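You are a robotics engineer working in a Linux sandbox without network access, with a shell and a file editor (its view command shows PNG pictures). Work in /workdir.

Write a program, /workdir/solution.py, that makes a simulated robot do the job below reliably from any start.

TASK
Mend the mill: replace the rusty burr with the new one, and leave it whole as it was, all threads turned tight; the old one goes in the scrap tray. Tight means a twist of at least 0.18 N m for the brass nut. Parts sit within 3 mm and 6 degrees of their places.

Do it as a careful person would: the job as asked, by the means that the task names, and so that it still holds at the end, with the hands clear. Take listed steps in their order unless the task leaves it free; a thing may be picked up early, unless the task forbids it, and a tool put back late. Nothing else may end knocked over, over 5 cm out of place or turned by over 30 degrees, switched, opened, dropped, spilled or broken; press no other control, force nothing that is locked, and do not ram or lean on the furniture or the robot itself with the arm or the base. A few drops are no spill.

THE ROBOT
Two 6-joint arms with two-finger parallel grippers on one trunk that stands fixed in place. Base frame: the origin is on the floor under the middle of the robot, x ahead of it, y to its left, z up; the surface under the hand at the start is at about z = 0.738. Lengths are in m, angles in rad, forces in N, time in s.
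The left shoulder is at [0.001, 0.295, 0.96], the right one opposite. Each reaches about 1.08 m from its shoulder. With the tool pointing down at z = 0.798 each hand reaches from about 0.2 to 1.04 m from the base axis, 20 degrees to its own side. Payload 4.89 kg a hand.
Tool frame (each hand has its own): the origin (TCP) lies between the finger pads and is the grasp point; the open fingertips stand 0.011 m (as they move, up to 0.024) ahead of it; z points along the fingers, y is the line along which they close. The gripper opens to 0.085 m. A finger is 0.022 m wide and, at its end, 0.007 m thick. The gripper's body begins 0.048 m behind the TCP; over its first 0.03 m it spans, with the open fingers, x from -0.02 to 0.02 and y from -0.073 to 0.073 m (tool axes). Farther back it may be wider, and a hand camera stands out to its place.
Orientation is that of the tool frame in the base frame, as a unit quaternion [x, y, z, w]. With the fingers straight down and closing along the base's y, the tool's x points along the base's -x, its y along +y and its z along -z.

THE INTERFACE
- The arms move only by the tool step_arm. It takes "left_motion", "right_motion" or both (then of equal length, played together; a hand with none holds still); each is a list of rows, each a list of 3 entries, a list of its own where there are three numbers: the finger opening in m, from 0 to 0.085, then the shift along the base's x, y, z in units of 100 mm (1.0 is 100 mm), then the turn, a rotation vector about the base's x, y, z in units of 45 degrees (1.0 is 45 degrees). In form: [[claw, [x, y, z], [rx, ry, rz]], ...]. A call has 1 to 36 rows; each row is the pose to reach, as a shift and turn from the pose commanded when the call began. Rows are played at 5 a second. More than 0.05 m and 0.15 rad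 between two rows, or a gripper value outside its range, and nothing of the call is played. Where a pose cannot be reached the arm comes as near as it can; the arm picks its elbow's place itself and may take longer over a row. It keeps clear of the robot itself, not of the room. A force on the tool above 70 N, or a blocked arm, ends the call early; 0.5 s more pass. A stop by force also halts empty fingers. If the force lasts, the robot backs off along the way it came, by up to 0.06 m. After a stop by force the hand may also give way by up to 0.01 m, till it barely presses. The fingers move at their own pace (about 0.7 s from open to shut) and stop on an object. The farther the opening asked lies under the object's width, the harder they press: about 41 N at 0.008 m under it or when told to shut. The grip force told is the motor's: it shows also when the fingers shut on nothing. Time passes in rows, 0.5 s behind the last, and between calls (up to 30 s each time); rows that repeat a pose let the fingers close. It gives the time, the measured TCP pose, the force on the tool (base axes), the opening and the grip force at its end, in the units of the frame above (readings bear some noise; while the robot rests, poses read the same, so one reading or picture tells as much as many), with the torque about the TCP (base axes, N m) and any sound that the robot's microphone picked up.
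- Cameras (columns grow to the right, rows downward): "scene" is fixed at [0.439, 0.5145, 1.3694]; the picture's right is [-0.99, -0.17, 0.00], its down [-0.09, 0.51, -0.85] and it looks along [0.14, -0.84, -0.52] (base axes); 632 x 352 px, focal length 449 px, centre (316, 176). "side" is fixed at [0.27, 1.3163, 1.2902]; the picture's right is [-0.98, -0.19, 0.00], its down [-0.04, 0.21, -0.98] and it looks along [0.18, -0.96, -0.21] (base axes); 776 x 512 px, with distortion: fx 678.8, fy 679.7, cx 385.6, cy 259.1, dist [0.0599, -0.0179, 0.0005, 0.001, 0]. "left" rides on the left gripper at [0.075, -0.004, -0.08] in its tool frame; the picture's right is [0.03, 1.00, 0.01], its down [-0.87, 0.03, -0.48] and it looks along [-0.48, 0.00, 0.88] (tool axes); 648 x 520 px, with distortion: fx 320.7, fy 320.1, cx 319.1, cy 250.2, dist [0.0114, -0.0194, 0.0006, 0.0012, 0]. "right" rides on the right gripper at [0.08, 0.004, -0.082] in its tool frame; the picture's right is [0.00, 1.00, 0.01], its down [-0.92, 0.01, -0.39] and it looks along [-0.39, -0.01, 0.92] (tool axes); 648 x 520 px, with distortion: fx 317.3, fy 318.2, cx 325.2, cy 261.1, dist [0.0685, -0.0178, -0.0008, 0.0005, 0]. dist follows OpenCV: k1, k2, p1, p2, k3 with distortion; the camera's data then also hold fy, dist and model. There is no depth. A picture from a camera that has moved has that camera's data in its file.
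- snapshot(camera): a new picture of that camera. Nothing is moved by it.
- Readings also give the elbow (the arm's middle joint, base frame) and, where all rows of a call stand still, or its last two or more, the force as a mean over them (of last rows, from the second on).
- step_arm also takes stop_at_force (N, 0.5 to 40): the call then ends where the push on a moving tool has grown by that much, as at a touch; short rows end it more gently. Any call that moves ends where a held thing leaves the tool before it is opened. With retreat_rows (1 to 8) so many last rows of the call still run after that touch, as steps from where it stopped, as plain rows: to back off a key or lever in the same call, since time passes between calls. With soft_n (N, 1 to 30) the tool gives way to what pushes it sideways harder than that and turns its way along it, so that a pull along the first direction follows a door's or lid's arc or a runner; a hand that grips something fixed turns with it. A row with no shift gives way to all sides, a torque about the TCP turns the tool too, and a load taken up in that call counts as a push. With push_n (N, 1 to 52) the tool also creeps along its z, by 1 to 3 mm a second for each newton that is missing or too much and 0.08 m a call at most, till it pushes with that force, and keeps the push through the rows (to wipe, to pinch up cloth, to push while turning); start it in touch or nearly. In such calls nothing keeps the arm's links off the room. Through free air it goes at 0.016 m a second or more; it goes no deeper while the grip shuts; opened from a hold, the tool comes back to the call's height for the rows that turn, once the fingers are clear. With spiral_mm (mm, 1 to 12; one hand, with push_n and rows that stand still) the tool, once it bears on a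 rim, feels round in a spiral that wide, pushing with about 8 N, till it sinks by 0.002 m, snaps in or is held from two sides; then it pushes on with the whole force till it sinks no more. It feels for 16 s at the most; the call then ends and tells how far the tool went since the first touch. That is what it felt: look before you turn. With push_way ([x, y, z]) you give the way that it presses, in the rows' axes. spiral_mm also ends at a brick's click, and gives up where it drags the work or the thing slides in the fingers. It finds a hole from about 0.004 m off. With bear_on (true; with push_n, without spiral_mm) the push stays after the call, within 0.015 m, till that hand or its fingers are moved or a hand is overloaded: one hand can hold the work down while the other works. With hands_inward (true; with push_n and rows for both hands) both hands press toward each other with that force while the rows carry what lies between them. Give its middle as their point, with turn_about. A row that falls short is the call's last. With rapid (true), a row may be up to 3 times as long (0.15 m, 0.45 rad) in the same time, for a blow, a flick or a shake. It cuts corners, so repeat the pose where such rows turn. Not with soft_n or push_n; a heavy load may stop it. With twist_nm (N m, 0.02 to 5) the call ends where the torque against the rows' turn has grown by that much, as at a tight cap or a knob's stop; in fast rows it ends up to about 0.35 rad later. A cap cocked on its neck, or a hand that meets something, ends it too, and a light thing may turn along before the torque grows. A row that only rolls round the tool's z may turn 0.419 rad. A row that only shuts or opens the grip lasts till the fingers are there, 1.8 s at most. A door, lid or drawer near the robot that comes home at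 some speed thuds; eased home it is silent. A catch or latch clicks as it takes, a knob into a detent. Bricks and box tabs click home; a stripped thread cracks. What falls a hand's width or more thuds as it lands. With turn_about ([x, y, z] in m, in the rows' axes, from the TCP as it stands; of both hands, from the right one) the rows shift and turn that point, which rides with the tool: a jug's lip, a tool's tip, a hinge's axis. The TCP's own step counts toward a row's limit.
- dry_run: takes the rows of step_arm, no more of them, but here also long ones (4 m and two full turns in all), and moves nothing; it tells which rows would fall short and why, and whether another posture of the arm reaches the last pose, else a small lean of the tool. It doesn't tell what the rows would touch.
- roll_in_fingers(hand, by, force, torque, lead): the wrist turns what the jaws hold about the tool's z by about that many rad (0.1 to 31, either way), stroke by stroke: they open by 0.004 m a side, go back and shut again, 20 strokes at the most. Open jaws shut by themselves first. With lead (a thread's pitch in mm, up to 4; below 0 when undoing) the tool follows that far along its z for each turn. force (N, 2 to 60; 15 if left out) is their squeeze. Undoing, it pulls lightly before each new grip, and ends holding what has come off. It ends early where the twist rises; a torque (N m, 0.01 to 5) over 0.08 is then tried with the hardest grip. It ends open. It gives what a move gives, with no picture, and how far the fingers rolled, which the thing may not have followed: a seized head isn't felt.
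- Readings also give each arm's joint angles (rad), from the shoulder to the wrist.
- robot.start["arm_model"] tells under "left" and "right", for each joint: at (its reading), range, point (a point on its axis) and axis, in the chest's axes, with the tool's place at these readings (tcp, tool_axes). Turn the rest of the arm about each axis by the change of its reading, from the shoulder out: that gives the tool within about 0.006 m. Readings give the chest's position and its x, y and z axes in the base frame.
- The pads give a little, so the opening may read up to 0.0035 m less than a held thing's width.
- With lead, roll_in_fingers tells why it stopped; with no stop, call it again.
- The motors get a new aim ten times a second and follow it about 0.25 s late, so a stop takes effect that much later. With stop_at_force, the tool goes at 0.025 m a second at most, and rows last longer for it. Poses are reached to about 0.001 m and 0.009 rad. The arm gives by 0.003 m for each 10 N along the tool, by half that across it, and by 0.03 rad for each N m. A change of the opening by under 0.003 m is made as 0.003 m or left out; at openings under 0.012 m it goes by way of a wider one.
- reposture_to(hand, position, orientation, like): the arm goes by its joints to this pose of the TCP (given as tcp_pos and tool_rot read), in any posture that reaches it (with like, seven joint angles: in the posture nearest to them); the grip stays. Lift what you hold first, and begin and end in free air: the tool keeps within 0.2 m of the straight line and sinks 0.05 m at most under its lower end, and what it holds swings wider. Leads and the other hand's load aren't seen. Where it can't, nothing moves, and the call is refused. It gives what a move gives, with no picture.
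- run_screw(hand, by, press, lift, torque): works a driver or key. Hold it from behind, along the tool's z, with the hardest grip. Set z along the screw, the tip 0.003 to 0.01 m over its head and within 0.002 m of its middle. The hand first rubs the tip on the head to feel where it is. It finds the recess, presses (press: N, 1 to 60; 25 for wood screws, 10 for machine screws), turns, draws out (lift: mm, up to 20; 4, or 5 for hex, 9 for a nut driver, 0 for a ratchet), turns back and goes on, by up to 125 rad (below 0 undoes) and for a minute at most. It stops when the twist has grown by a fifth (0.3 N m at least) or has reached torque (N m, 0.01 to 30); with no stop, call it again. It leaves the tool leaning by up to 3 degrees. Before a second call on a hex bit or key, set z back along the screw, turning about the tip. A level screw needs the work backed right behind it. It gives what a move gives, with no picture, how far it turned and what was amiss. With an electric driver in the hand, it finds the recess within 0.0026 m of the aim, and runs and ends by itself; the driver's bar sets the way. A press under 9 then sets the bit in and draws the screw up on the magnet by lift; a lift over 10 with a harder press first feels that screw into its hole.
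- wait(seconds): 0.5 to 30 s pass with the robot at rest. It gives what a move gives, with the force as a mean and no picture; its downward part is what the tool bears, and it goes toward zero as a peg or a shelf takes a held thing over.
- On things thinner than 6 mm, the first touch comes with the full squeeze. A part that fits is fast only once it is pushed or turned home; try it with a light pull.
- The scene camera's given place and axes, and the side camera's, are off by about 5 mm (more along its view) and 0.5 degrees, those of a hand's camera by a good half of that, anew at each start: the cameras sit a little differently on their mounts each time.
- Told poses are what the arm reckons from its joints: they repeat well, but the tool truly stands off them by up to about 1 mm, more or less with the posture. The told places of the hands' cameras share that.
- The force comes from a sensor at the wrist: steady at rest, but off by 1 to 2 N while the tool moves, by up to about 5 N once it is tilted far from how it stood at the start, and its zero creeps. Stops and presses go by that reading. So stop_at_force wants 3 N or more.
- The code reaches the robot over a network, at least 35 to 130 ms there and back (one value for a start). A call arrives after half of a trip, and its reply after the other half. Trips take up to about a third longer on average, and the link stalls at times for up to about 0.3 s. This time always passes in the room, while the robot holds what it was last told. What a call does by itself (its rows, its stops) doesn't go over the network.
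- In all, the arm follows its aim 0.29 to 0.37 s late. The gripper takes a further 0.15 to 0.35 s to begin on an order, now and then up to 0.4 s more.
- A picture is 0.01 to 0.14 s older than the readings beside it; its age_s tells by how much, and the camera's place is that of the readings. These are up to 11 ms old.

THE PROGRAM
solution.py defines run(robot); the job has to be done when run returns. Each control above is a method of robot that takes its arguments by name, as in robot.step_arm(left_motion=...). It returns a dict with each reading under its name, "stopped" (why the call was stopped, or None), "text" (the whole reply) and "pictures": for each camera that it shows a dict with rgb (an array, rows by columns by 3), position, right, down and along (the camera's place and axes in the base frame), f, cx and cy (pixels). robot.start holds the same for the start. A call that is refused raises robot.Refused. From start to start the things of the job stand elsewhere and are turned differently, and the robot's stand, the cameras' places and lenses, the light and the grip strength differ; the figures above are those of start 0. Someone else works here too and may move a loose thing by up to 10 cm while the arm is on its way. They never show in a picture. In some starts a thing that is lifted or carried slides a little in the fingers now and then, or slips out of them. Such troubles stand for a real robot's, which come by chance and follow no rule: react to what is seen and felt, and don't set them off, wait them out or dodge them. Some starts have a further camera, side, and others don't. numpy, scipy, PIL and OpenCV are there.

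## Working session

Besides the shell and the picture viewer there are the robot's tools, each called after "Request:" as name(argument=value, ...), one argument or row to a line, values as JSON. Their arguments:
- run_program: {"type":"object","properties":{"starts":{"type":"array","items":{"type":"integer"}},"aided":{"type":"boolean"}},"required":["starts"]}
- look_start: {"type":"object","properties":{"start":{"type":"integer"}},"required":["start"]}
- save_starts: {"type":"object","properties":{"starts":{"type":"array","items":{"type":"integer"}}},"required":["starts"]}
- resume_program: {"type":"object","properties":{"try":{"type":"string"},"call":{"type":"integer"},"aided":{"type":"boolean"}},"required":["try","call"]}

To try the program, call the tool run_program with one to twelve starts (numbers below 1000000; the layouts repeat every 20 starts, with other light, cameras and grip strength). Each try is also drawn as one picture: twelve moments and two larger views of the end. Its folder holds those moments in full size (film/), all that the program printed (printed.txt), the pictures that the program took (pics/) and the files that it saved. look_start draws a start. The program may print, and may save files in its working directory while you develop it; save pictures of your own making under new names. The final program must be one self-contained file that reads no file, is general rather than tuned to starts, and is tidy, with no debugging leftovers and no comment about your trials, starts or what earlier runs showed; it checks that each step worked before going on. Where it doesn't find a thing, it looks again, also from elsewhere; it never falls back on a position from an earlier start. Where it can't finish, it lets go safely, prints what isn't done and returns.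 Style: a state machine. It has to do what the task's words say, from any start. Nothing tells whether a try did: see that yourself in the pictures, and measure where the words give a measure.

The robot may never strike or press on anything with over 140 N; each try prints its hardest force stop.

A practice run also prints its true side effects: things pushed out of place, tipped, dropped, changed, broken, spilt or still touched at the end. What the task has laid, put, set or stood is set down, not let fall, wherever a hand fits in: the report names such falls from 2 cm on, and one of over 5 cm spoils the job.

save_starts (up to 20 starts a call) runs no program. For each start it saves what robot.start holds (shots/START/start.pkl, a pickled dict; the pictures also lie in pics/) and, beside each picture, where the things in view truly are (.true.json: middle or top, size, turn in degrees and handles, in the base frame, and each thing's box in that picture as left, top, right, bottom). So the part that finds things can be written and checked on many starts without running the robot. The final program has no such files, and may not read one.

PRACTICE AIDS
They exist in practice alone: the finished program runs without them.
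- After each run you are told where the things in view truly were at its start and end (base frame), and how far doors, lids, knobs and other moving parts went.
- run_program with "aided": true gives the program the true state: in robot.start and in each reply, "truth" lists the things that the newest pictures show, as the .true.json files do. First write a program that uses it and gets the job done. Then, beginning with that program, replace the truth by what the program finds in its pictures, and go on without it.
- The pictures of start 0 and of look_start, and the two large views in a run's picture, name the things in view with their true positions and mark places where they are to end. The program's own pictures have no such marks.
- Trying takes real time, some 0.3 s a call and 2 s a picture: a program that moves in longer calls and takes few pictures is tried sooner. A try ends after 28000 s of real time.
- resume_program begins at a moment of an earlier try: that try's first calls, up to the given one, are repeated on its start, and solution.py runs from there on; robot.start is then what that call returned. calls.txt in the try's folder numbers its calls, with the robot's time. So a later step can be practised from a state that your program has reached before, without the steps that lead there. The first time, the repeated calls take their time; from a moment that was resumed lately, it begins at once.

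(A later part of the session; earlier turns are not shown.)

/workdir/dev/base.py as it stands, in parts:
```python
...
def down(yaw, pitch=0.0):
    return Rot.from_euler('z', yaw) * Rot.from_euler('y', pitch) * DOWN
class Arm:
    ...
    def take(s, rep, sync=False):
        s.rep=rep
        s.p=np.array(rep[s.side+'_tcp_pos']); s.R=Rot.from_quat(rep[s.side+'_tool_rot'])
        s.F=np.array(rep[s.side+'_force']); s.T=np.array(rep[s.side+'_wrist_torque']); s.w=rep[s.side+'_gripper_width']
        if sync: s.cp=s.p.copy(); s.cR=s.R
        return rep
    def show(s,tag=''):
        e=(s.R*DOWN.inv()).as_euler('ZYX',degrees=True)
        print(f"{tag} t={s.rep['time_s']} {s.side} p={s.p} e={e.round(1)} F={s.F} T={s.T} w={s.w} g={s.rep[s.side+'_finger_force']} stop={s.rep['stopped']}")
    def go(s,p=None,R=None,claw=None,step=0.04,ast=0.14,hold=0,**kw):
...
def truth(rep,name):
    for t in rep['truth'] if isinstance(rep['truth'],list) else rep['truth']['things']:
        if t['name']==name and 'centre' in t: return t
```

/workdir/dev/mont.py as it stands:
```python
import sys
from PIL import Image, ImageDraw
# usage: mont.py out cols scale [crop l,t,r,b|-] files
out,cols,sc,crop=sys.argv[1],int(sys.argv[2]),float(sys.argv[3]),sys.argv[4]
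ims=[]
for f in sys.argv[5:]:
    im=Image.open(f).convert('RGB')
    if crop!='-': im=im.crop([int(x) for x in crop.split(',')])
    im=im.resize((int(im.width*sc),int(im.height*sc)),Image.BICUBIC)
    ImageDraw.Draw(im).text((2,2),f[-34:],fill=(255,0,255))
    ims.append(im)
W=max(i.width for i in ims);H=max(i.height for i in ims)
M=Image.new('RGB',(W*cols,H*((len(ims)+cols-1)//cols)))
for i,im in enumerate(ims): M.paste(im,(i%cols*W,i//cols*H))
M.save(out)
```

View /workdir/v/a.png

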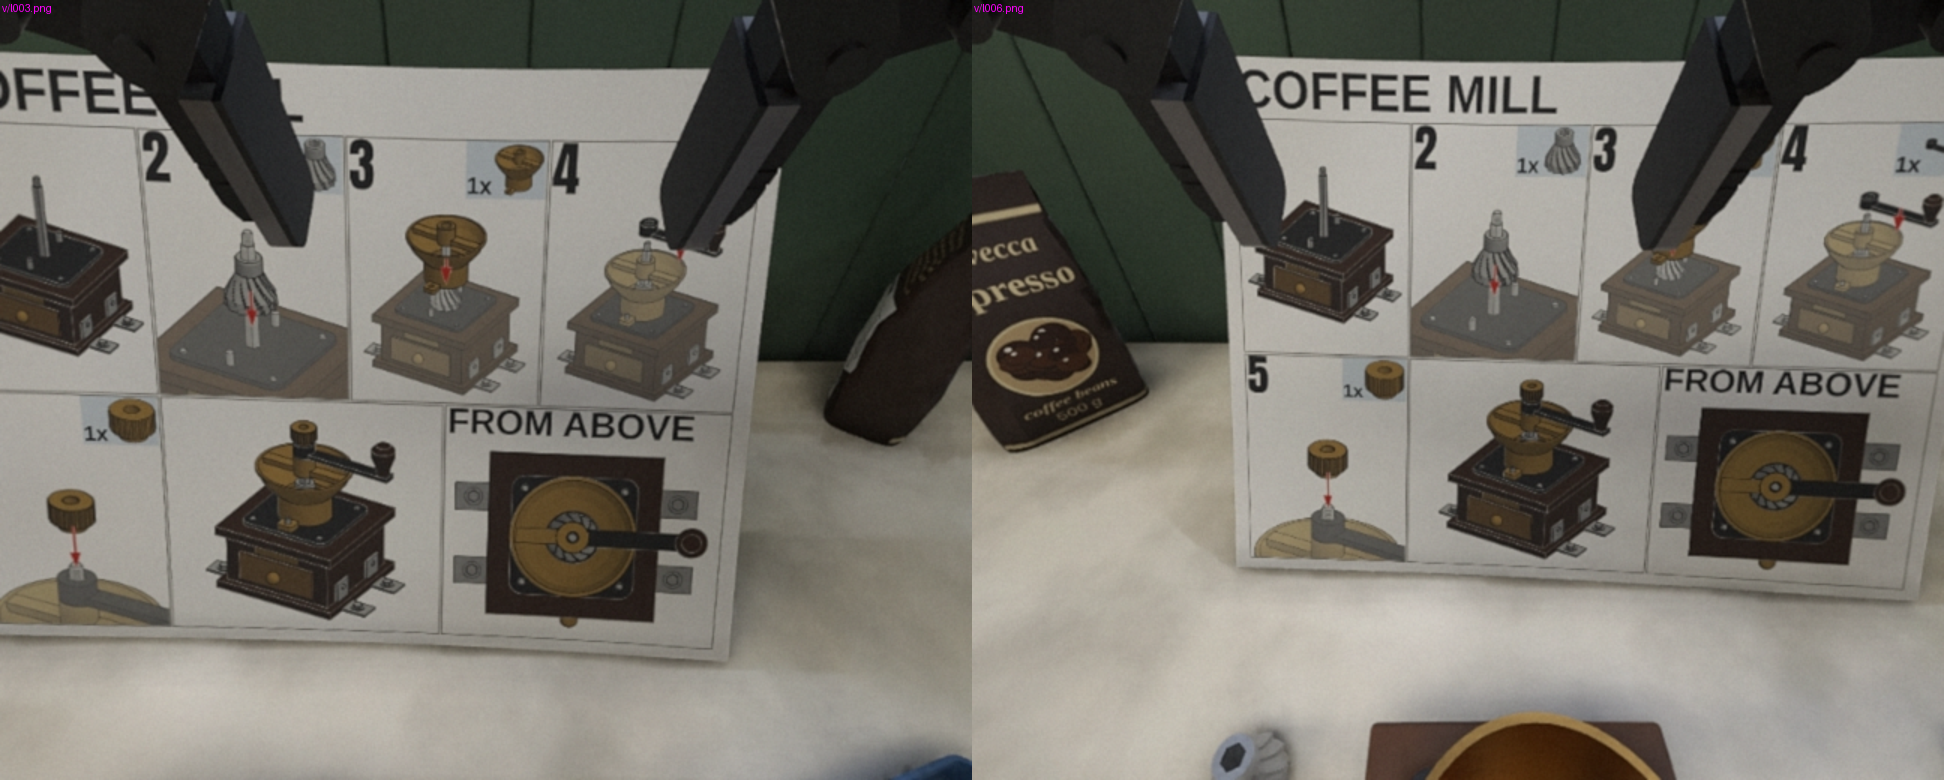

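View /workdir/v/b.png

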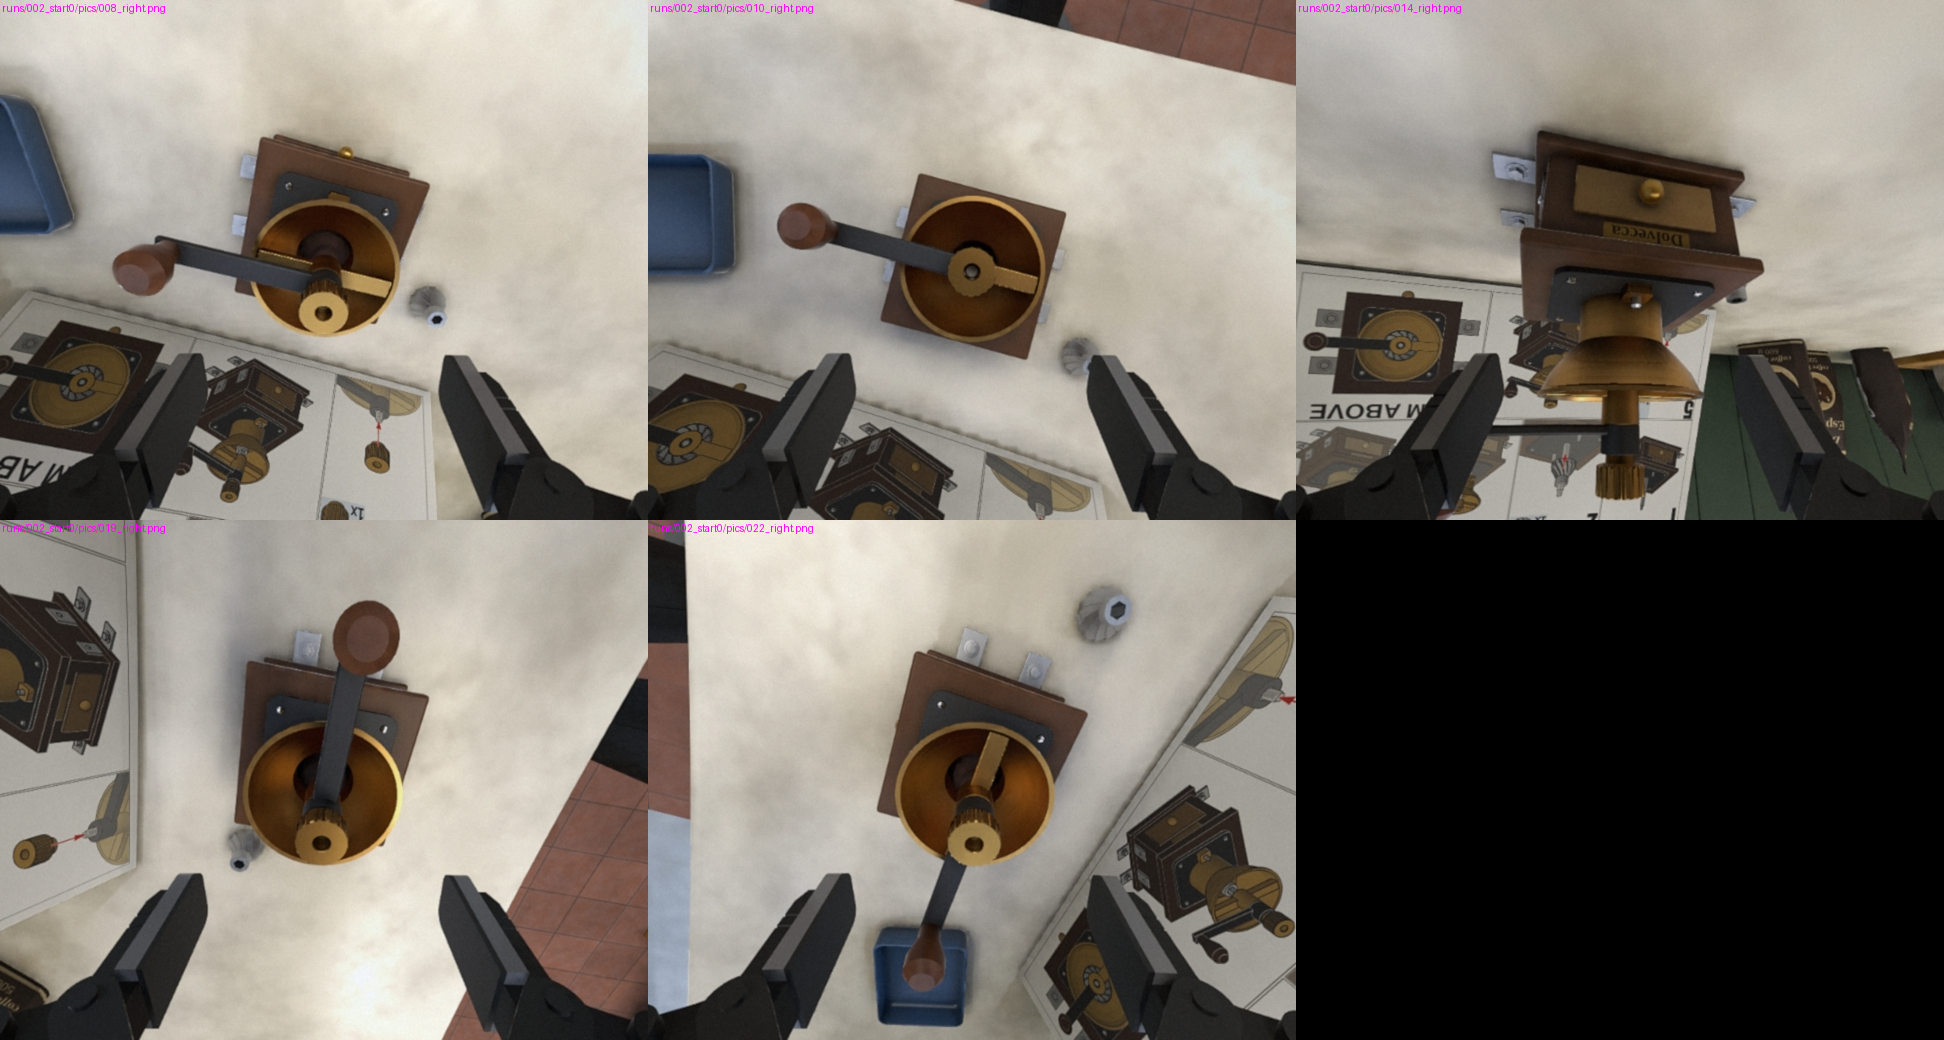

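```bash
cd /workdir && P=runs/002_start0/pics; python3 -c "
from PIL import Image
Image.open('$P/014_right.png').rotate(180).crop((160,0,480,400)).save('v/t1.png')
Image.open('$P/010_right.png').crop((120,100,440,400)).save('v/t2.png')
"; python3 dev/mont.py v/a.png 2 3 - v/t1.png v/t2.png
```

```text
(no output)
```

View /workdir/v/a.png

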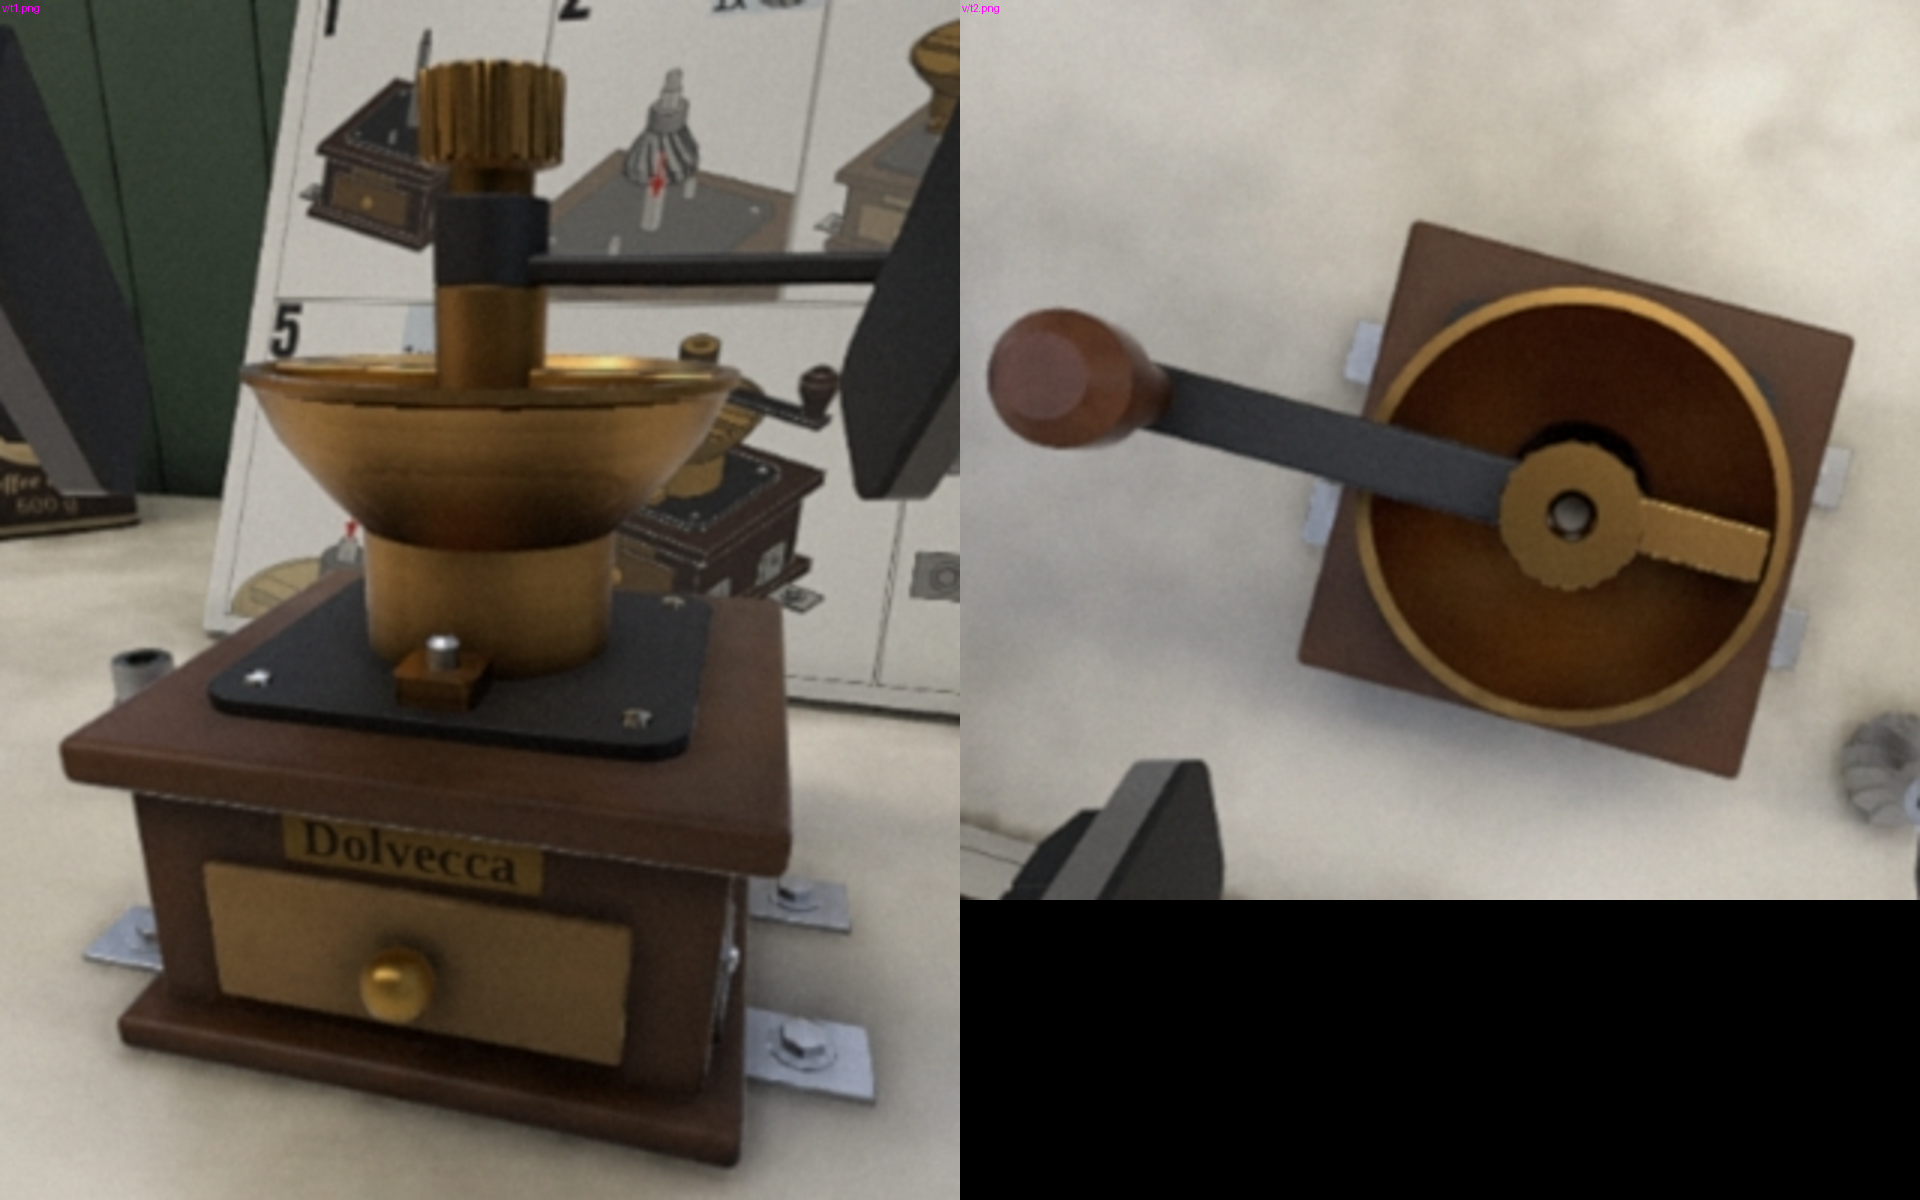

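```bash
cd /workdir && cat > dev/e2.py <<'E'
def run(robot):
    L=Arm(robot,'left');A=Arm(robot,'right')
    nut=truth(robot.start,'brass nut'); c=np.array(nut['centre']); top=nut['foot_top_z'][1]
    yaw=np.radians(truth(robot.start,'hopper')['yaw']+90)
    L.go([0.40,0.45,1.13])
    def tr():
        rep=robot.snapshot(camera='right')
        for t in rep['truth']:
            if t['name'] in('brass nut','iron crank'): print('    ',t['name'],t['centre'],t['yaw'],t['tilt'],t['foot_top_z'])
    A.go([c[0],c[1],top+0.06],down(yaw),claw=0.04); tr()
    A.go([c[0],c[1],top+0.012],step=0.01); A.show('down'); tr()
    A.go(claw=0.02,hold=3); A.show('grip'); tr()
    A.go(claw=0.04); A.go(R=down(yaw-np.pi/2));A.show('rot')
    A.go(claw=0.02,hold=3); A.show('grip'); print(A.rep['text'])
    for i in range(4):
        rep=robot.roll_in_fingers(hand='right',by=-6.28,lead=-1.5,force=30,torque=0.8)
        A.take(rep,True);A.show('roll'); print({k:v for k,v in rep.items() if not k.startswith(('left','right_','chest','text','truth','pict'))}); tr()
        if 'off' in rep['text']: print(rep['text']); break
E
cat dev/base.py dev/e2.py > solution.py
```

```text
(no output)
```

Request:
run_program(
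  starts=[0],
  aided=true,
)

```text
start 0: the program ran to its end; ended at 159 s after 18 calls; force stops 0; side effects: the hand isn't clear of mill nut; picture: runs/003_start0/film.png
truly, at the start (base frame, m): new burr middle [0.679, -0.006, 0.756], turned 97.0 degrees; hopper middle [0.587, -0.115, 0.845], turned -105.0 degrees; iron crank middle [0.577, -0.157, 0.896], turned -105.0 degrees; brass nut middle [0.587, -0.115, 0.9], turned -105.0 degrees; rusty burr middle [0.587, -0.115, 0.83], turned -105.0 degrees; scrap tray top [0.544, -0.423, 0.742], turned -89.0 degrees; scrap tray middle [0.544, -0.423, 0.752], turned -89.0 degrees
truly, at the end (base frame, m): new burr middle [0.679, -0.006, 0.756], turned 97.0 degrees; hopper middle [0.587, -0.115, 0.845], turned -105.0 degrees; iron crank middle [0.577, -0.157, 0.896], turned -105.0 degrees; brass nut middle [0.587, -0.115, 0.904], turned -105.0 degrees; rusty burr middle [0.587, -0.115, 0.83], turned -105.0 degrees; scrap tray top [0.544, -0.423, 0.742], turned -89.0 degrees; leaflet middle [0.832, -0.236, 0.88], turned -108.0 degrees; scrap tray middle [0.544, -0.423, 0.752], turned -89.0 degrees
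0.891, 0.908]
rot t=14.6 right p=[ 0.587  -0.1151  0.9198] e=[-1.052e+02 -1.000e-01 -2.000e-01] F=[-0.5  0.1  0.3] T=[ 0.   -0.07  0.  ] w=0.0398 g=0.0 stop=None
grip t=16.8 right p=[ 0.5877 -0.1155  0.92  ] e=[-1.05e+02  1.00e-01 -1.00e-01] F=[3.3 0.6 0.2] T=[-0.01 -0.01  0.05] w=0.0246 g=19.8 stop=None
time_s: 16.8
left_tcp_pos: [0.3998, 0.4502, 1.1298]
left_tool_rot: [0.0, 1.0, 0.0, 0.0]
left_force: [0.2, -0.7, 0.1]
left_mean force: [0.17, -0.58, 0.04]
left_wrist_torque: [0.1, 0.02, 0.01]
left_gripper_width: 0.085
left_finger_force: 0.1
left_joint angles: [-0.492, -0.429, 0.0, 1.936, 1.504, 1.571, -0.492]
left_elbow: [-0.093, 0.3301, 1.3462]
right_tcp_pos: [0.5877, -0.1155, 0.92]
right_tool_rot: [0.793, 0.609, 0.0, -0.001]
right_force: [3.3, 0.6, 0.2]
right_mean force: [1.98, 0.15, 0.18]
right_wrist_torque: [-0.01, -0.01, 0.05]
right_gripper_width: 0.0246
right_finger_force: 19.8
right_joint angles: [0.302, 0.372, 0.0, 1.717, 2.086, 1.571, 2.135]
right_elbow: [0.205, -0.368, 1.3559]
right joints allow a turn about the tool's z of: [0.873, -5.061]
chest position: [0.0001, -0.0002, 0.96]
chest axes: [[1.0, 0.0, -0.0001], [0.0, 1.0, 0.0], [0.0001, 0.0, 1.0]]
roll t=44.8 right p=[ 0.5876 -0.1151  0.9211] e=[74.7  0.  -0.4] F=[-0.2 -0.3 -0.3] T=[ 0.04 -0.03  0.  ] w=0.0371 g=0.0 stop=None
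{'stopped': None, 'time_s': 44.8, 'fingers rolled': -6.283, 'strokes': 3}
     iron crank [0.577, -0.157, 0.896] -105.0 0 [0.878, 0.915]
     brass nut [0.587, -0.115, 0.901] -105.0 0 [0.892, 0.909]
roll t=82.4 right p=[ 0.5874 -0.1153  0.9228] e=[74.3 -0.4 -0.6] F=[-0.3  0.3 -0.2] T=[-0.04 -0.03  0.  ] w=0.0371 g=0.0 stop=None
{'stopped': None, 'time_s': 82.4, 'fingers rolled': -6.283, 'strokes': 4}
     iron crank [0.577, -0.157, 0.896] -105.0 0 [0.878, 0.915]
     brass nut [0.587, -0.115, 0.902] -105.0 0 [0.893, 0.91]
roll t=119.8 right p=[ 0.5879 -0.1156  0.9246] e=[74.1 -1.1  0.1] F=[ 0.1  0.3 -0.1] T=[-0.04  0.02 -0.01] w=0.0371 g=0.1 stop=None
{'stopped': None, 'time_s': 119.8, 'fingers rolled': -6.283, 'strokes': 4}
     iron crank [0.577, -0.157, 0.896] -105.0 0 [0.878, 0.915]
     brass nut [0.587, -0.115, 0.903] -105.0 0 [0.895, 0.912]
roll t=159.1 right p=[ 0.588  -0.1154  0.9262] e=[73.7 -1.1  0.5] F=[-0.1 -0.1  0.2] T=[ 0.03  0.   -0.01] w=0.0371 g=0.0 stop=None
{'stopped': None, 'time_s': 159.1, 'fingers rolled': -6.283, 'strokes': 4}
     iron crank [0.577, -0.157, 0.896] -105.0 0 [0.878, 0.915]
     brass nut [0.587, -0.115, 0.904] -105.0 0 [0.896, 0.913]
```

```bash
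cd /workdir && cat $(ls -d runs/* | tail -1)/printed.txt;  cat $(ls -d runs/* | tail -1)/calls.txt
```

```text
     iron crank [0.577, -0.157, 0.896] -105.0 0 [0.878, 0.915]
     brass nut [0.587, -0.115, 0.9] -105.0 0 [0.891, 0.908]
down t=7.6 right p=[ 0.587  -0.115   0.9199] e=[-15.2  -0.1  -0.1] F=[-0.3 -0.2  0.2] T=[ 0.04 -0.03  0.01] w=0.041 g=0.0 stop=None
     iron crank [0.577, -0.157, 0.896] -105.0 0 [0.878, 0.915]
     brass nut [0.587, -0.115, 0.9] -105.0 0 [0.891, 0.908]
grip t=9.8 right p=[ 0.587  -0.1151  0.9199] e=[-15.2  -0.2  -0.1] F=[-0.4 -0.3  0.2] T=[ 0.05 -0.04  0.01] w=0.0246 g=16.6 stop=None
     iron crank [0.577, -0.157, 0.896] -105.0 0 [0.878, 0.915]
     brass nut [0.587, -0.115, 0.9] -105.0 0 [0.891, 0.908]
rot t=14.6 right p=[ 0.587  -0.1151  0.9198] e=[-1.052e+02 -1.000e-01 -2.000e-01] F=[-0.5  0.1  0.3] T=[ 0.   -0.07  0.  ] w=0.0398 g=0.0 stop=None
grip t=16.8 right p=[ 0.5877 -0.1155  0.92  ] e=[-1.05e+02  1.00e-01 -1.00e-01] F=[3.3 0.6 0.2] T=[-0.01 -0.01  0.05] w=0.0246 g=19.8 stop=None
time_s: 16.8
left_tcp_pos: [0.3998, 0.4502, 1.1298]
left_tool_rot: [0.0, 1.0, 0.0, 0.0]
left_force: [0.2, -0.7, 0.1]
left_mean force: [0.17, -0.58, 0.04]
left_wrist_torque: [0.1, 0.02, 0.01]
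left_gripper_width: 0.085
left_finger_force: 0.1
left_joint angles: [-0.492, -0.429, 0.0, 1.936, 1.504, 1.571, -0.492]
left_elbow: [-0.093, 0.3301, 1.3462]
right_tcp_pos: [0.5877, -0.1155, 0.92]
right_tool_rot: [0.793, 0.609, 0.0, -0.001]
right_force: [3.3, 0.6, 0.2]
right_mean force: [1.98, 0.15, 0.18]
right_wrist_torque: [-0.01, -0.01, 0.05]
right_gripper_width: 0.0246
right_finger_force: 19.8
right_joint angles: [0.302, 0.372, 0.0, 1.717, 2.086, 1.571, 2.135]
right_elbow: [0.205, -0.368, 1.3559]
right joints allow a turn about the tool's z of: [0.873, -5.061]
chest position: [0.0001, -0.0002, 0.96]
chest axes: [[1.0, 0.0, -0.0001], [0.0, 1.0, 0.0], [0.0001, 0.0, 1.0]]
roll t=44.8 right p=[ 0.5876 -0.1151  0.9211] e=[74.7  0.  -0.4] F=[-0.2 -0.3 -0.3] T=[ 0.04 -0.03  0.  ] w=0.0371 g=0.0 stop=None
{'stopped': None, 'time_s': 44.8, 'fingers rolled': -6.283, 'strokes': 3}
     iron crank [0.577, -0.157, 0.896] -105.0 0 [0.878, 0.915]
     brass nut [0.587, -0.115, 0.901] -105.0 0 [0.892, 0.909]
roll t=82.4 right p=[ 0.5874 -0.1153  0.9228] e=[74.3 -0.4 -0.6] F=[-0.3  0.3 -0.2] T=[-0.04 -0.03  0.  ] w=0.0371 g=0.0 stop=None
{'stopped': None, 'time_s': 82.4, 'fingers rolled': -6.283, 'strokes': 4}
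     iron crank [0.577, -0.157, 0.896] -105.0 0 [0.878, 0.915]
     brass nut [0.587, -0.115, 0.902] -105.0 0 [0.893, 0.91]
roll t=119.8 right p=[ 0.5879 -0.1156  0.9246] e=[74.1 -1.1  0.1] F=[ 0.1  0.3 -0.1] T=[-0.04  0.02 -0.01] w=0.0371 g=0.1 stop=None
{'stopped': None, 'time_s': 119.8, 'fingers rolled': -6.283, 'strokes': 4}
     iron crank [0.577, -0.157, 0.896] -105.0 0 [0.878, 0.915]
     brass nut [0.587, -0.115, 0.903] -105.0 0 [0.895, 0.912]
roll t=159.1 right p=[ 0.588  -0.1154  0.9262] e=[73.7 -1.1  0.5] F=[-0.1 -0.1  0.2] T=[ 0.03  0.   -0.01] w=0.0371 g=0.0 stop=None
{'stopped': None, 'time_s': 159.1, 'fingers rolled': -6.283, 'strokes': 4}
     iron crank [0.577, -0.157, 0.896] -105.0 0 [0.878, 0.915]
     brass nut [0.587, -0.115, 0.904] -105.0 0 [0.896, 0.913]
1 2.9 s step_arm
2 5.7 s step_arm
3 5.8 s snapshot
4 7.6 s step_arm
5 7.7 s snapshot
6 9.8 s step_arm
7 10.1 s snapshot
8 11.5 s step_arm
9 14.6 s step_arm
10 16.8 s step_arm
11 44.8 s roll_in_fingers
12 44.9 s snapshot
13 82.4 s roll_in_fingers
14 82.5 s snapshot
15 119.8 s roll_in_fingers
16 119.8 s snapshot
17 159.1 s roll_in_fingers
18 159.1 s snapshot
```

```bash
cd /workdir && cat > dev/e3.py <<'E'
def run(robot):
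    L=Arm(robot,'left');A=Arm(robot,'right')
    def tr():
        rep=robot.snapshot(camera='right')
        for t in rep['truth']:
            if t['name'] in('brass nut','iron crank'): print('    ',t['name'],t['centre'],t['yaw'],t['tilt'],t['foot_top_z'])
    c=np.array([0.5875,-0.1152]); yaw=np.radians(-15)
    A.go([c[0],c[1],0.925],down(yaw))
    rep=robot.roll_in_fingers(hand='right',by=-31,lead=-1.25,force=30,torque=0.8)
    A.take(rep,True);A.show('roll'); print(rep['text']); tr()
    A.go(A.cp+[0,0,0.03],claw=0.015,step=0.005,stop_at_force=8);A.show('lift'); tr()
E
cat dev/base.py dev/e3.py > solution.py
```

```text
(no output)
```

Request:
resume_program(
  try="003_start0",
  call=18,
  aided=true,
)

```text
start 0: the program ran to its end; ended at 237 s after 5 calls; force stops 0; side effects: mill nut is still touched; picture: runs/004_start0/film.png
truly, at the start (base frame, m): new burr middle [0.679, -0.006, 0.756], turned 97.0 degrees; hopper middle [0.587, -0.115, 0.845], turned -105.0 degrees; iron crank middle [0.577, -0.157, 0.896], turned -105.0 degrees; brass nut middle [0.587, -0.115, 0.9], turned -105.0 degrees; rusty burr middle [0.587, -0.115, 0.83], turned -105.0 degrees; scrap tray top [0.544, -0.423, 0.742], turned -89.0 degrees; scrap tray middle [0.544, -0.423, 0.752], turned -89.0 degrees
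truly, at the end (base frame, m): new burr middle [0.679, -0.006, 0.756], turned 97.0 degrees; hopper middle [0.587, -0.115, 0.845], turned -105.0 degrees; iron crank middle [0.577, -0.157, 0.896], turned -105.0 degrees; brass nut middle [0.587, -0.115, 0.931], turned 75.0 degrees; rusty burr middle [0.587, -0.115, 0.83], turned -105.0 degrees; scrap tray top [0.544, -0.423, 0.742], turned -89.0 degrees; leaflet middle [0.832, -0.236, 0.88], turned -108.0 degrees; scrap tray middle [0.544, -0.423, 0.752], turned -89.0 degrees
roll t=235.1 right p=[ 0.5873 -0.1152  0.9291] e=[164.6  -0.   -0.3] F=[-0.3  0.3  0.2] T=[-0.04 -0.05  0.  ] w=0.0371 g=0.0 stop=None
time_s: 235.1
left_tcp_pos: [0.4001, 0.45, 1.1298]
left_tool_rot: [0.0, 1.0, 0.0, 0.0]
left_force: [0.2, -0.4, 0.2]
left_mean force: [0.02, -0.45, 0.16]
left_wrist_torque: [0.06, 0.02, 0.01]
left_gripper_width: 0.085
left_finger_force: 0.1
left_joint angles: [-0.492, -0.429, 0.0, 1.936, 1.504, 1.571, -0.492]
left_elbow: [-0.0929, 0.33, 1.346]
right_tcp_pos: [0.5873, -0.1152, 0.9291]
right_tool_rot: [0.991, -0.134, 0.0, -0.003]
right_force: [-0.3, 0.3, 0.2]
right_mean force: [-0.45, 0.26, 0.03]
right_wrist_torque: [-0.04, -0.05, 0.0]
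right_gripper_width: 0.0371
right_finger_force: 0.0
right_joint angles: [0.3, 0.356, 0.0, 1.712, 2.073, 1.564, -2.573]
right_elbow: [0.1999, -0.3689, 1.3581]
chest position: [-0.0, -0.0002, 0.96]
chest axes: [[1.0, 0.0, 0.0], [0.0, 1.0, 0.0], [0.0, 0.0, 1.0]]
fingers rolled: -15.708
strokes: 6
     iron crank [0.577, -0.157, 0.896] -105.0 0 [0.878, 0.915]
     brass nut [0.587, -0.115, 0.907] 75.0 0 [0.898, 0.915]
lift t=237.3 right p=[ 0.587  -0.1153  0.9591] e=[164.6  -0.   -0.3] F=[ 0.   0.4 -0.9] T=[-0.06  0.   -0.01] w=0.0246 g=40.4 stop=None
     iron crank [0.577, -0.157, 0.896] -105.0 0 [0.878, 0.915]
     brass nut [0.587, -0.115, 0.931] 75.0 0 [0.923, 0.94]
```

```bash
cd /workdir && cat > dev/e4.py <<'E'
def run(robot):
    L=Arm(robot,'left');A=Arm(robot,'right'); A.claw=0.015
    def tr(*names):
        rep=robot.snapshot(camera='right')
        for t in rep['truth']:
            if t['name'] in names: print('    ',t['name'],t['centre'],t['yaw'],t['tilt'],t['foot_top_z'])
    c=np.array([0.5875,-0.1152]); yaw=np.radians(-15); table=0.738
    ex=np.array([np.cos(yaw),np.sin(yaw)]); ey=np.array([-ex[1],ex[0]])
    def P(xy,z): return [xy[0],xy[1],z]
    def look(z):
        A.go(P(c,1.0),down(yaw),claw=0.085)
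        A.go(P(c,0.935),down(yaw)); tr()
        A.go(P(c+0.045*ex,0.925),down(yaw,0.4)); tr()
        A.go(P(c-0.05*ex,0.95),down(yaw,0.0))
        A.go(P(c-0.065*ex,z),down(yaw,-0.8)); tr()
        A.go(P(c-0.05*ex,0.97),down(yaw,0.0))
        A.go(P(c,0.97),down(yaw),claw=0.035)
    def put(xy,z):
        A.go(P(xy,A.cp[2])); A.go(P(xy,z+0.015)); tr()
        A.go(P(xy,z-0.005),step=0.002,stop_at_force=4); A.show('put')
        A.go(claw=0.04,hold=2); A.go(A.cp+[0,0,0.05]); tr('brass nut','iron crank','hopper','rusty burr'); A.go(P(xy,1.0))
    A.go(P(c,1.0),down(yaw)); tr('brass nut')
    put(c-0.13*ex+0.05*ey, table+0.959-0.923)
    look(0.89)
    A.go(P(c,0.878+0.024),step=0.01); A.go(claw=0.008,hold=3); A.show('crank grip'); tr('iron crank')
    A.go(P(c,0.95),step=0.004,stop_at_force=15); A.show('crank lift'); tr('iron crank')
    A.go(P(c,1.0))
    put(c-0.13*ex-0.03*ey, table+0.024)
    look(0.89)
    A.go(P(c,0.866+0.024),step=0.01); A.go(claw=0.008,hold=3); A.show('hopper grip'); tr('hopper')
    A.go(P(c,1.0),step=0.004,stop_at_force=15); A.show('hopper lift'); tr('hopper','rusty burr')
    put(c-0.0*ex-0.15*ey, table+0.024+0.054)
    look(0.86)
    A.go(P(c,0.838+0.024),step=0.005,stop_at_force=8); A.show('at burr'); A.go(claw=0.008,hold=3); A.show('burr grip'); tr('rusty burr')
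    A.go(P(c,0.97),step=0.004,stop_at_force=15); A.show('burr lift'); tr('hopper','rusty burr')
    put([0.544,-0.423], 0.742+0.024+0.026)
    look(0.86)
E
cat dev/base.py dev/e4.py > solution.py; cat runs/004_start0/calls.txt
```

```text
1 2.9 s step_arm
2 5.7 s step_arm
3 5.8 s snapshot
4 7.6 s step_arm
5 7.7 s snapshot
6 9.8 s step_arm
7 10.1 s snapshot
8 11.5 s step_arm
9 14.6 s step_arm
10 16.8 s step_arm
11 44.8 s roll_in_fingers
12 44.9 s snapshot
13 82.4 s roll_in_fingers
14 82.5 s snapshot
15 119.8 s roll_in_fingers
16 119.8 s snapshot
17 159.1 s roll_in_fingers
18 159.1 s snapshot
19 162.3 s step_arm
20 235.1 s roll_in_fingers
21 235.1 s snapshot
22 237.3 s step_arm
23 237.4 s snapshot
```

Request:
resume_program(
  try="004_start0",
  call=22,
  aided=true,
)

```text
start 0: the program ran to its end; ended at 367 s after 90 calls; force stops 0; side effects: none; picture: runs/005_start0/film.png
truly, at the start (base frame, m): new burr middle [0.679, -0.006, 0.756], turned 97.0 degrees; hopper middle [0.587, -0.115, 0.845], turned -105.0 degrees; iron crank middle [0.577, -0.157, 0.896], turned -105.0 degrees; brass nut middle [0.587, -0.115, 0.9], turned -105.0 degrees; rusty burr middle [0.587, -0.115, 0.83], turned -105.0 degrees; scrap tray top [0.544, -0.423, 0.742], turned -89.0 degrees; scrap tray middle [0.544, -0.423, 0.752], turned -89.0 degrees
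truly, at the end (base frame, m): new burr middle [0.679, -0.006, 0.756], turned 97.0 degrees; hopper middle [0.548, -0.26, 0.771], turned -105.0 degrees; iron crank middle [0.442, -0.152, 0.756], turned -105.0 degrees; brass nut middle [0.474, -0.033, 0.746], turned -105.0 degrees; rusty burr middle [0.544, -0.423, 0.76], turned -105.0 degrees; scrap tray top [0.544, -0.423, 0.742], turned -89.0 degrees; leaflet middle [0.832, -0.236, 0.88], turned -108.0 degrees; scrap tray middle [0.544, -0.423, 0.752], turned -89.0 degrees
changed by as much as was asked; the commanded pose now lies on the row's line, as far along as the tool got
     hopper [0.588, -0.115, 0.845] -105.0 0 [0.812, 0.878]
     iron crank [0.442, -0.152, 0.756] -105.0 0 [0.738, 0.775]
     brass nut [0.474, -0.033, 0.746] -105.0 0 [0.738, 0.755]
     rusty burr [0.587, -0.115, 0.83] -105.0 0 [0.812, 0.848]
hopper grip t=300.5 right p=[ 0.5871 -0.1152  0.8895] e=[-15.2  -0.2   0.4] F=[-1.1  0.   0.7] T=[-0.05 -0.06 -0.01] w=0.0207 g=40.7 stop=None
     hopper [0.587, -0.115, 0.845] -105.0 0 [0.812, 0.878]
hopper lift t=307.0 right p=[ 0.5872 -0.1157  0.9996] e=[-15.2  -0.2   0.4] F=[-0.1  0.1 -4.9] T=[-0.01  0.01  0.  ] w=0.0207 g=40.9 stop=None
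     hopper [0.588, -0.116, 0.955] -105.0 0 [0.922, 0.988]
     rusty burr [0.587, -0.115, 0.83] -105.0 0 [0.812, 0.848]
put t=313.3 right p=[ 0.548  -0.2601  0.8159] e=[-15.1   0.    0.1] F=[-0.6  0.5 -1.6] T=[-0.03 -0.12  0.01] w=0.0207 g=40.6 stop=stopped in row 11 (right hand): the force on the tool changed by as much as was asked; the commanded pose now lies on the row's line, as far along as the tool got
     hopper [0.548, -0.26, 0.771] -105.0 0 [0.738, 0.804]
     iron crank [0.442, -0.152, 0.756] -105.0 0 [0.738, 0.775]
     brass nut [0.474, -0.033, 0.746] -105.0 0 [0.738, 0.755]
     rusty burr [0.587, -0.115, 0.83] -105.0 0 [0.812, 0.848]
at burr t=334.8 right p=[ 0.5878 -0.1155  0.8622] e=[-14.9  -0.1  -0.1] F=[-0.6  0.1 -0.2] T=[ 0.   -0.07  0.02] w=0.0351 g=0.0 stop=None
burr grip t=336.8 right p=[ 0.5878 -0.1155  0.8622] e=[-14.9  -0.1  -0.1] F=[-0.3  0.5 -0.1] T=[-0.06 -0.04  0.02] w=0.0187 g=40.6 stop=None
     rusty burr [0.587, -0.116, 0.83] -105.0 0 [0.812, 0.848]
burr lift t=343.1 right p=[ 0.5875 -0.1155  0.9701] e=[-14.9  -0.1  -0.1] F=[-0.1  0.3 -2.5] T=[-0.03 -0.01  0.  ] w=0.0187 g=40.3 stop=None
     hopper [0.548, -0.26, 0.771] -105.0 0 [0.738, 0.804]
     rusty burr [0.587, -0.116, 0.937] -105.0 0 [0.919, 0.955]
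put t=350.1 right p=[ 0.5441 -0.4227  0.7922] e=[-14.9  -0.1  -0.1] F=[-0.3  0.1 -2. ] T=[ 0.   -0.03  0.01] w=0.0187 g=40.2 stop=stopped in row 11 (right hand): the force on the tool changed by as much as was asked; the commanded pose now lies on the row's line, as far along as the tool got
     hopper [0.548, -0.26, 0.771] -105.0 0 [0.738, 0.804]
     iron crank [0.442, -0.152, 0.756] -105.0 0 [0.738, 0.775]
     brass nut [0.474, -0.033, 0.746] -105.0 0 [0.738, 0.755]
     rusty burr [0.544, -0.423, 0.76] -105.0 0 [0.742, 0.778]
```

```bash
cd /workdir && R=$(ls -d runs/* | tail -1); cat $R/printed.txt; ls $R/pics/*.png
```

```text
     brass nut [0.587, -0.115, 0.973] -105.0 0 [0.964, 0.981]
put t=249.2 right p=[ 0.4748 -0.0331  0.7738] e=[-15.1  -0.1   0. ] F=[0.1 0.2 0.2] T=[-0.02  0.    0.01] w=0.0246 g=40.9 stop=stopped in row 11 (right hand): the force on the tool changed by as much as was asked; the commanded pose now lies on the row's line, as far along as the tool got
     hopper [0.587, -0.115, 0.845] -105.0 0 [0.812, 0.878]
     iron crank [0.577, -0.157, 0.896] -105.0 0 [0.878, 0.915]
     brass nut [0.474, -0.033, 0.746] -105.0 0 [0.738, 0.755]
     rusty burr [0.587, -0.115, 0.83] -105.0 0 [0.812, 0.848]
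crank grip t=270.1 right p=[ 0.5878 -0.1154  0.9069] e=[-14.7  -0.3  -0.5] F=[-2.8 -1.3  9.9] T=[-0.21  0.08  0.03] w=0.0211 g=40.7 stop=None
     iron crank [0.576, -0.158, 0.894] -105.0 3 [0.873, 0.916]
crank lift t=271.8 right p=[ 0.588  -0.1155  0.9078] e=[-14.7  -0.2  -0.1] F=[-1.4  0.   0.6] T=[-0.04 -0.02 -0.01] w=0.0211 g=41.0 stop=stopped in row 5 (right hand): the force on the tool changed by as much as was asked; the commanded pose now lies on the row's line, as far along as the tool got
     iron crank [0.576, -0.158, 0.895] -105.0 3 [0.873, 0.916]
put t=278.8 right p=[ 0.4543 -0.1102  0.7698] e=[-14.8   0.1  -0.2] F=[ 0.1  0.5 -0.4] T=[-0.03  0.02 -0.01] w=0.0207 g=40.8 stop=stopped in row 7 (right hand): the force on the tool changed by as much as was asked; the commanded pose now lies on the row's line, as far along as the tool got
     hopper [0.588, -0.115, 0.845] -105.0 0 [0.812, 0.878]
     iron crank [0.442, -0.152, 0.756] -105.0 0 [0.738, 0.775]
     brass nut [0.474, -0.033, 0.746] -105.0 0 [0.738, 0.755]
     rusty burr [0.587, -0.115, 0.83] -105.0 0 [0.812, 0.848]
hopper grip t=300.5 right p=[ 0.5871 -0.1152  0.8895] e=[-15.2  -0.2   0.4] F=[-1.1  0.   0.7] T=[-0.05 -0.06 -0.01] w=0.0207 g=40.7 stop=None
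     hopper [0.587, -0.115, 0.845] -105.0 0 [0.812, 0.878]
hopper lift t=307.0 right p=[ 0.5872 -0.1157  0.9996] e=[-15.2  -0.2   0.4] F=[-0.1  0.1 -4.9] T=[-0.01  0.01  0.  ] w=0.0207 g=40.9 stop=None
     hopper [0.588, -0.116, 0.955] -105.0 0 [0.922, 0.988]
     rusty burr [0.587, -0.115, 0.83] -105.0 0 [0.812, 0.848]
put t=313.3 right p=[ 0.548  -0.2601  0.8159] e=[-15.1   0.    0.1] F=[-0.6  0.5 -1.6] T=[-0.03 -0.12  0.01] w=0.0207 g=40.6 stop=stopped in row 11 (right hand): the force on the tool changed by as much as was asked; the commanded pose now lies on the row's line, as far along as the tool got
     hopper [0.548, -0.26, 0.771] -105.0 0 [0.738, 0.804]
     iron crank [0.442, -0.152, 0.756] -105.0 0 [0.738, 0.775]
     brass nut [0.474, -0.033, 0.746] -105.0 0 [0.738, 0.755]
     rusty burr [0.587, -0.115, 0.83] -105.0 0 [0.812, 0.848]
at burr t=334.8 right p=[ 0.5878 -0.1155  0.8622] e=[-14.9  -0.1  -0.1] F=[-0.6  0.1 -0.2] T=[ 0.   -0.07  0.02] w=0.0351 g=0.0 stop=None
burr grip t=336.8 right p=[ 0.5878 -0.1155  0.8622] e=[-14.9  -0.1  -0.1] F=[-0.3  0.5 -0.1] T=[-0.06 -0.04  0.02] w=0.0187 g=40.6 stop=None
     rusty burr [0.587, -0.116, 0.83] -105.0 0 [0.812, 0.848]
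burr lift t=343.1 right p=[ 0.5875 -0.1155  0.9701] e=[-14.9  -0.1  -0.1] F=[-0.1  0.3 -2.5] T=[-0.03 -0.01  0.  ] w=0.0187 g=40.3 stop=None
     hopper [0.548, -0.26, 0.771] -105.0 0 [0.738, 0.804]
     rusty burr [0.587, -0.116, 0.937] -105.0 0 [0.919, 0.955]
put t=350.1 right p=[ 0.5441 -0.4227  0.7922] e=[-14.9  -0.1  -0.1] F=[-0.3  0.1 -2. ] T=[ 0.   -0.03  0.01] w=0.0187 g=40.2 stop=stopped in row 11 (right hand): the force on the tool changed by as much as was asked; the commanded pose now lies on the row's line, as far along as the tool got
     hopper [0.548, -0.26, 0.771] -105.0 0 [0.738, 0.804]
     iron crank [0.442, -0.152, 0.756] -105.0 0 [0.738, 0.775]
     brass nut [0.474, -0.033, 0.746] -105.0 0 [0.738, 0.755]
     rusty burr [0.544, -0.423, 0.76] -105.0 0 [0.742, 0.778]
runs/005_start0/pics/034_right.png
runs/005_start0/pics/037_right.png
runs/005_start0/pics/042_right.png
runs/005_start0/pics/046_right.png
runs/005_start0/pics/048_right.png
runs/005_start0/pics/051_right.png
runs/005_start0/pics/057_right.png
runs/005_start0/pics/059_right.png
runs/005_start0/pics/063_right.png
runs/005_start0/pics/068_right.png
runs/005_start0/pics/072_right.png
runs/005_start0/pics/074_right.png
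runs/005_start0/pics/077_right.png
runs/005_start0/pics/083_right.png
runs/005_start0/pics/085_right.png
runs/005_start0/pics/089_right.png
runs/005_start0/pics/093_right.png
runs/005_start0/pics/097_right.png
runs/005_start0/pics/099_right.png
runs/005_start0/pics/102_right.png
runs/005_start0/pics/108_right.png
runs/005_start0/pics/110_right.png
runs/005_start0/pics/114_right.png
runs/005_start0/pics/118_right.png
runs/005_start0/pics/122_right.png
runs/005_start0/pics/124_right.png
runs/005_start0/pics/127_right.png
```

```bash
cd /workdir && P=runs/005_start0/pics; python3 dev/mont.py v/a.png 3 1.7 130,130,520,520 $P/046_right.png $P/048_right.png $P/051_right.png $P/072_right.png $P/074_right.png $P/077_right.png;  python3 dev/mont.py v/b.png 3 1.7 130,130,520,520 $P/097_right.png $P/099_right.png $P/102_right.png $P/122_right.png $P/124_right.png $P/127_right.png
```

```text
(no output)
```

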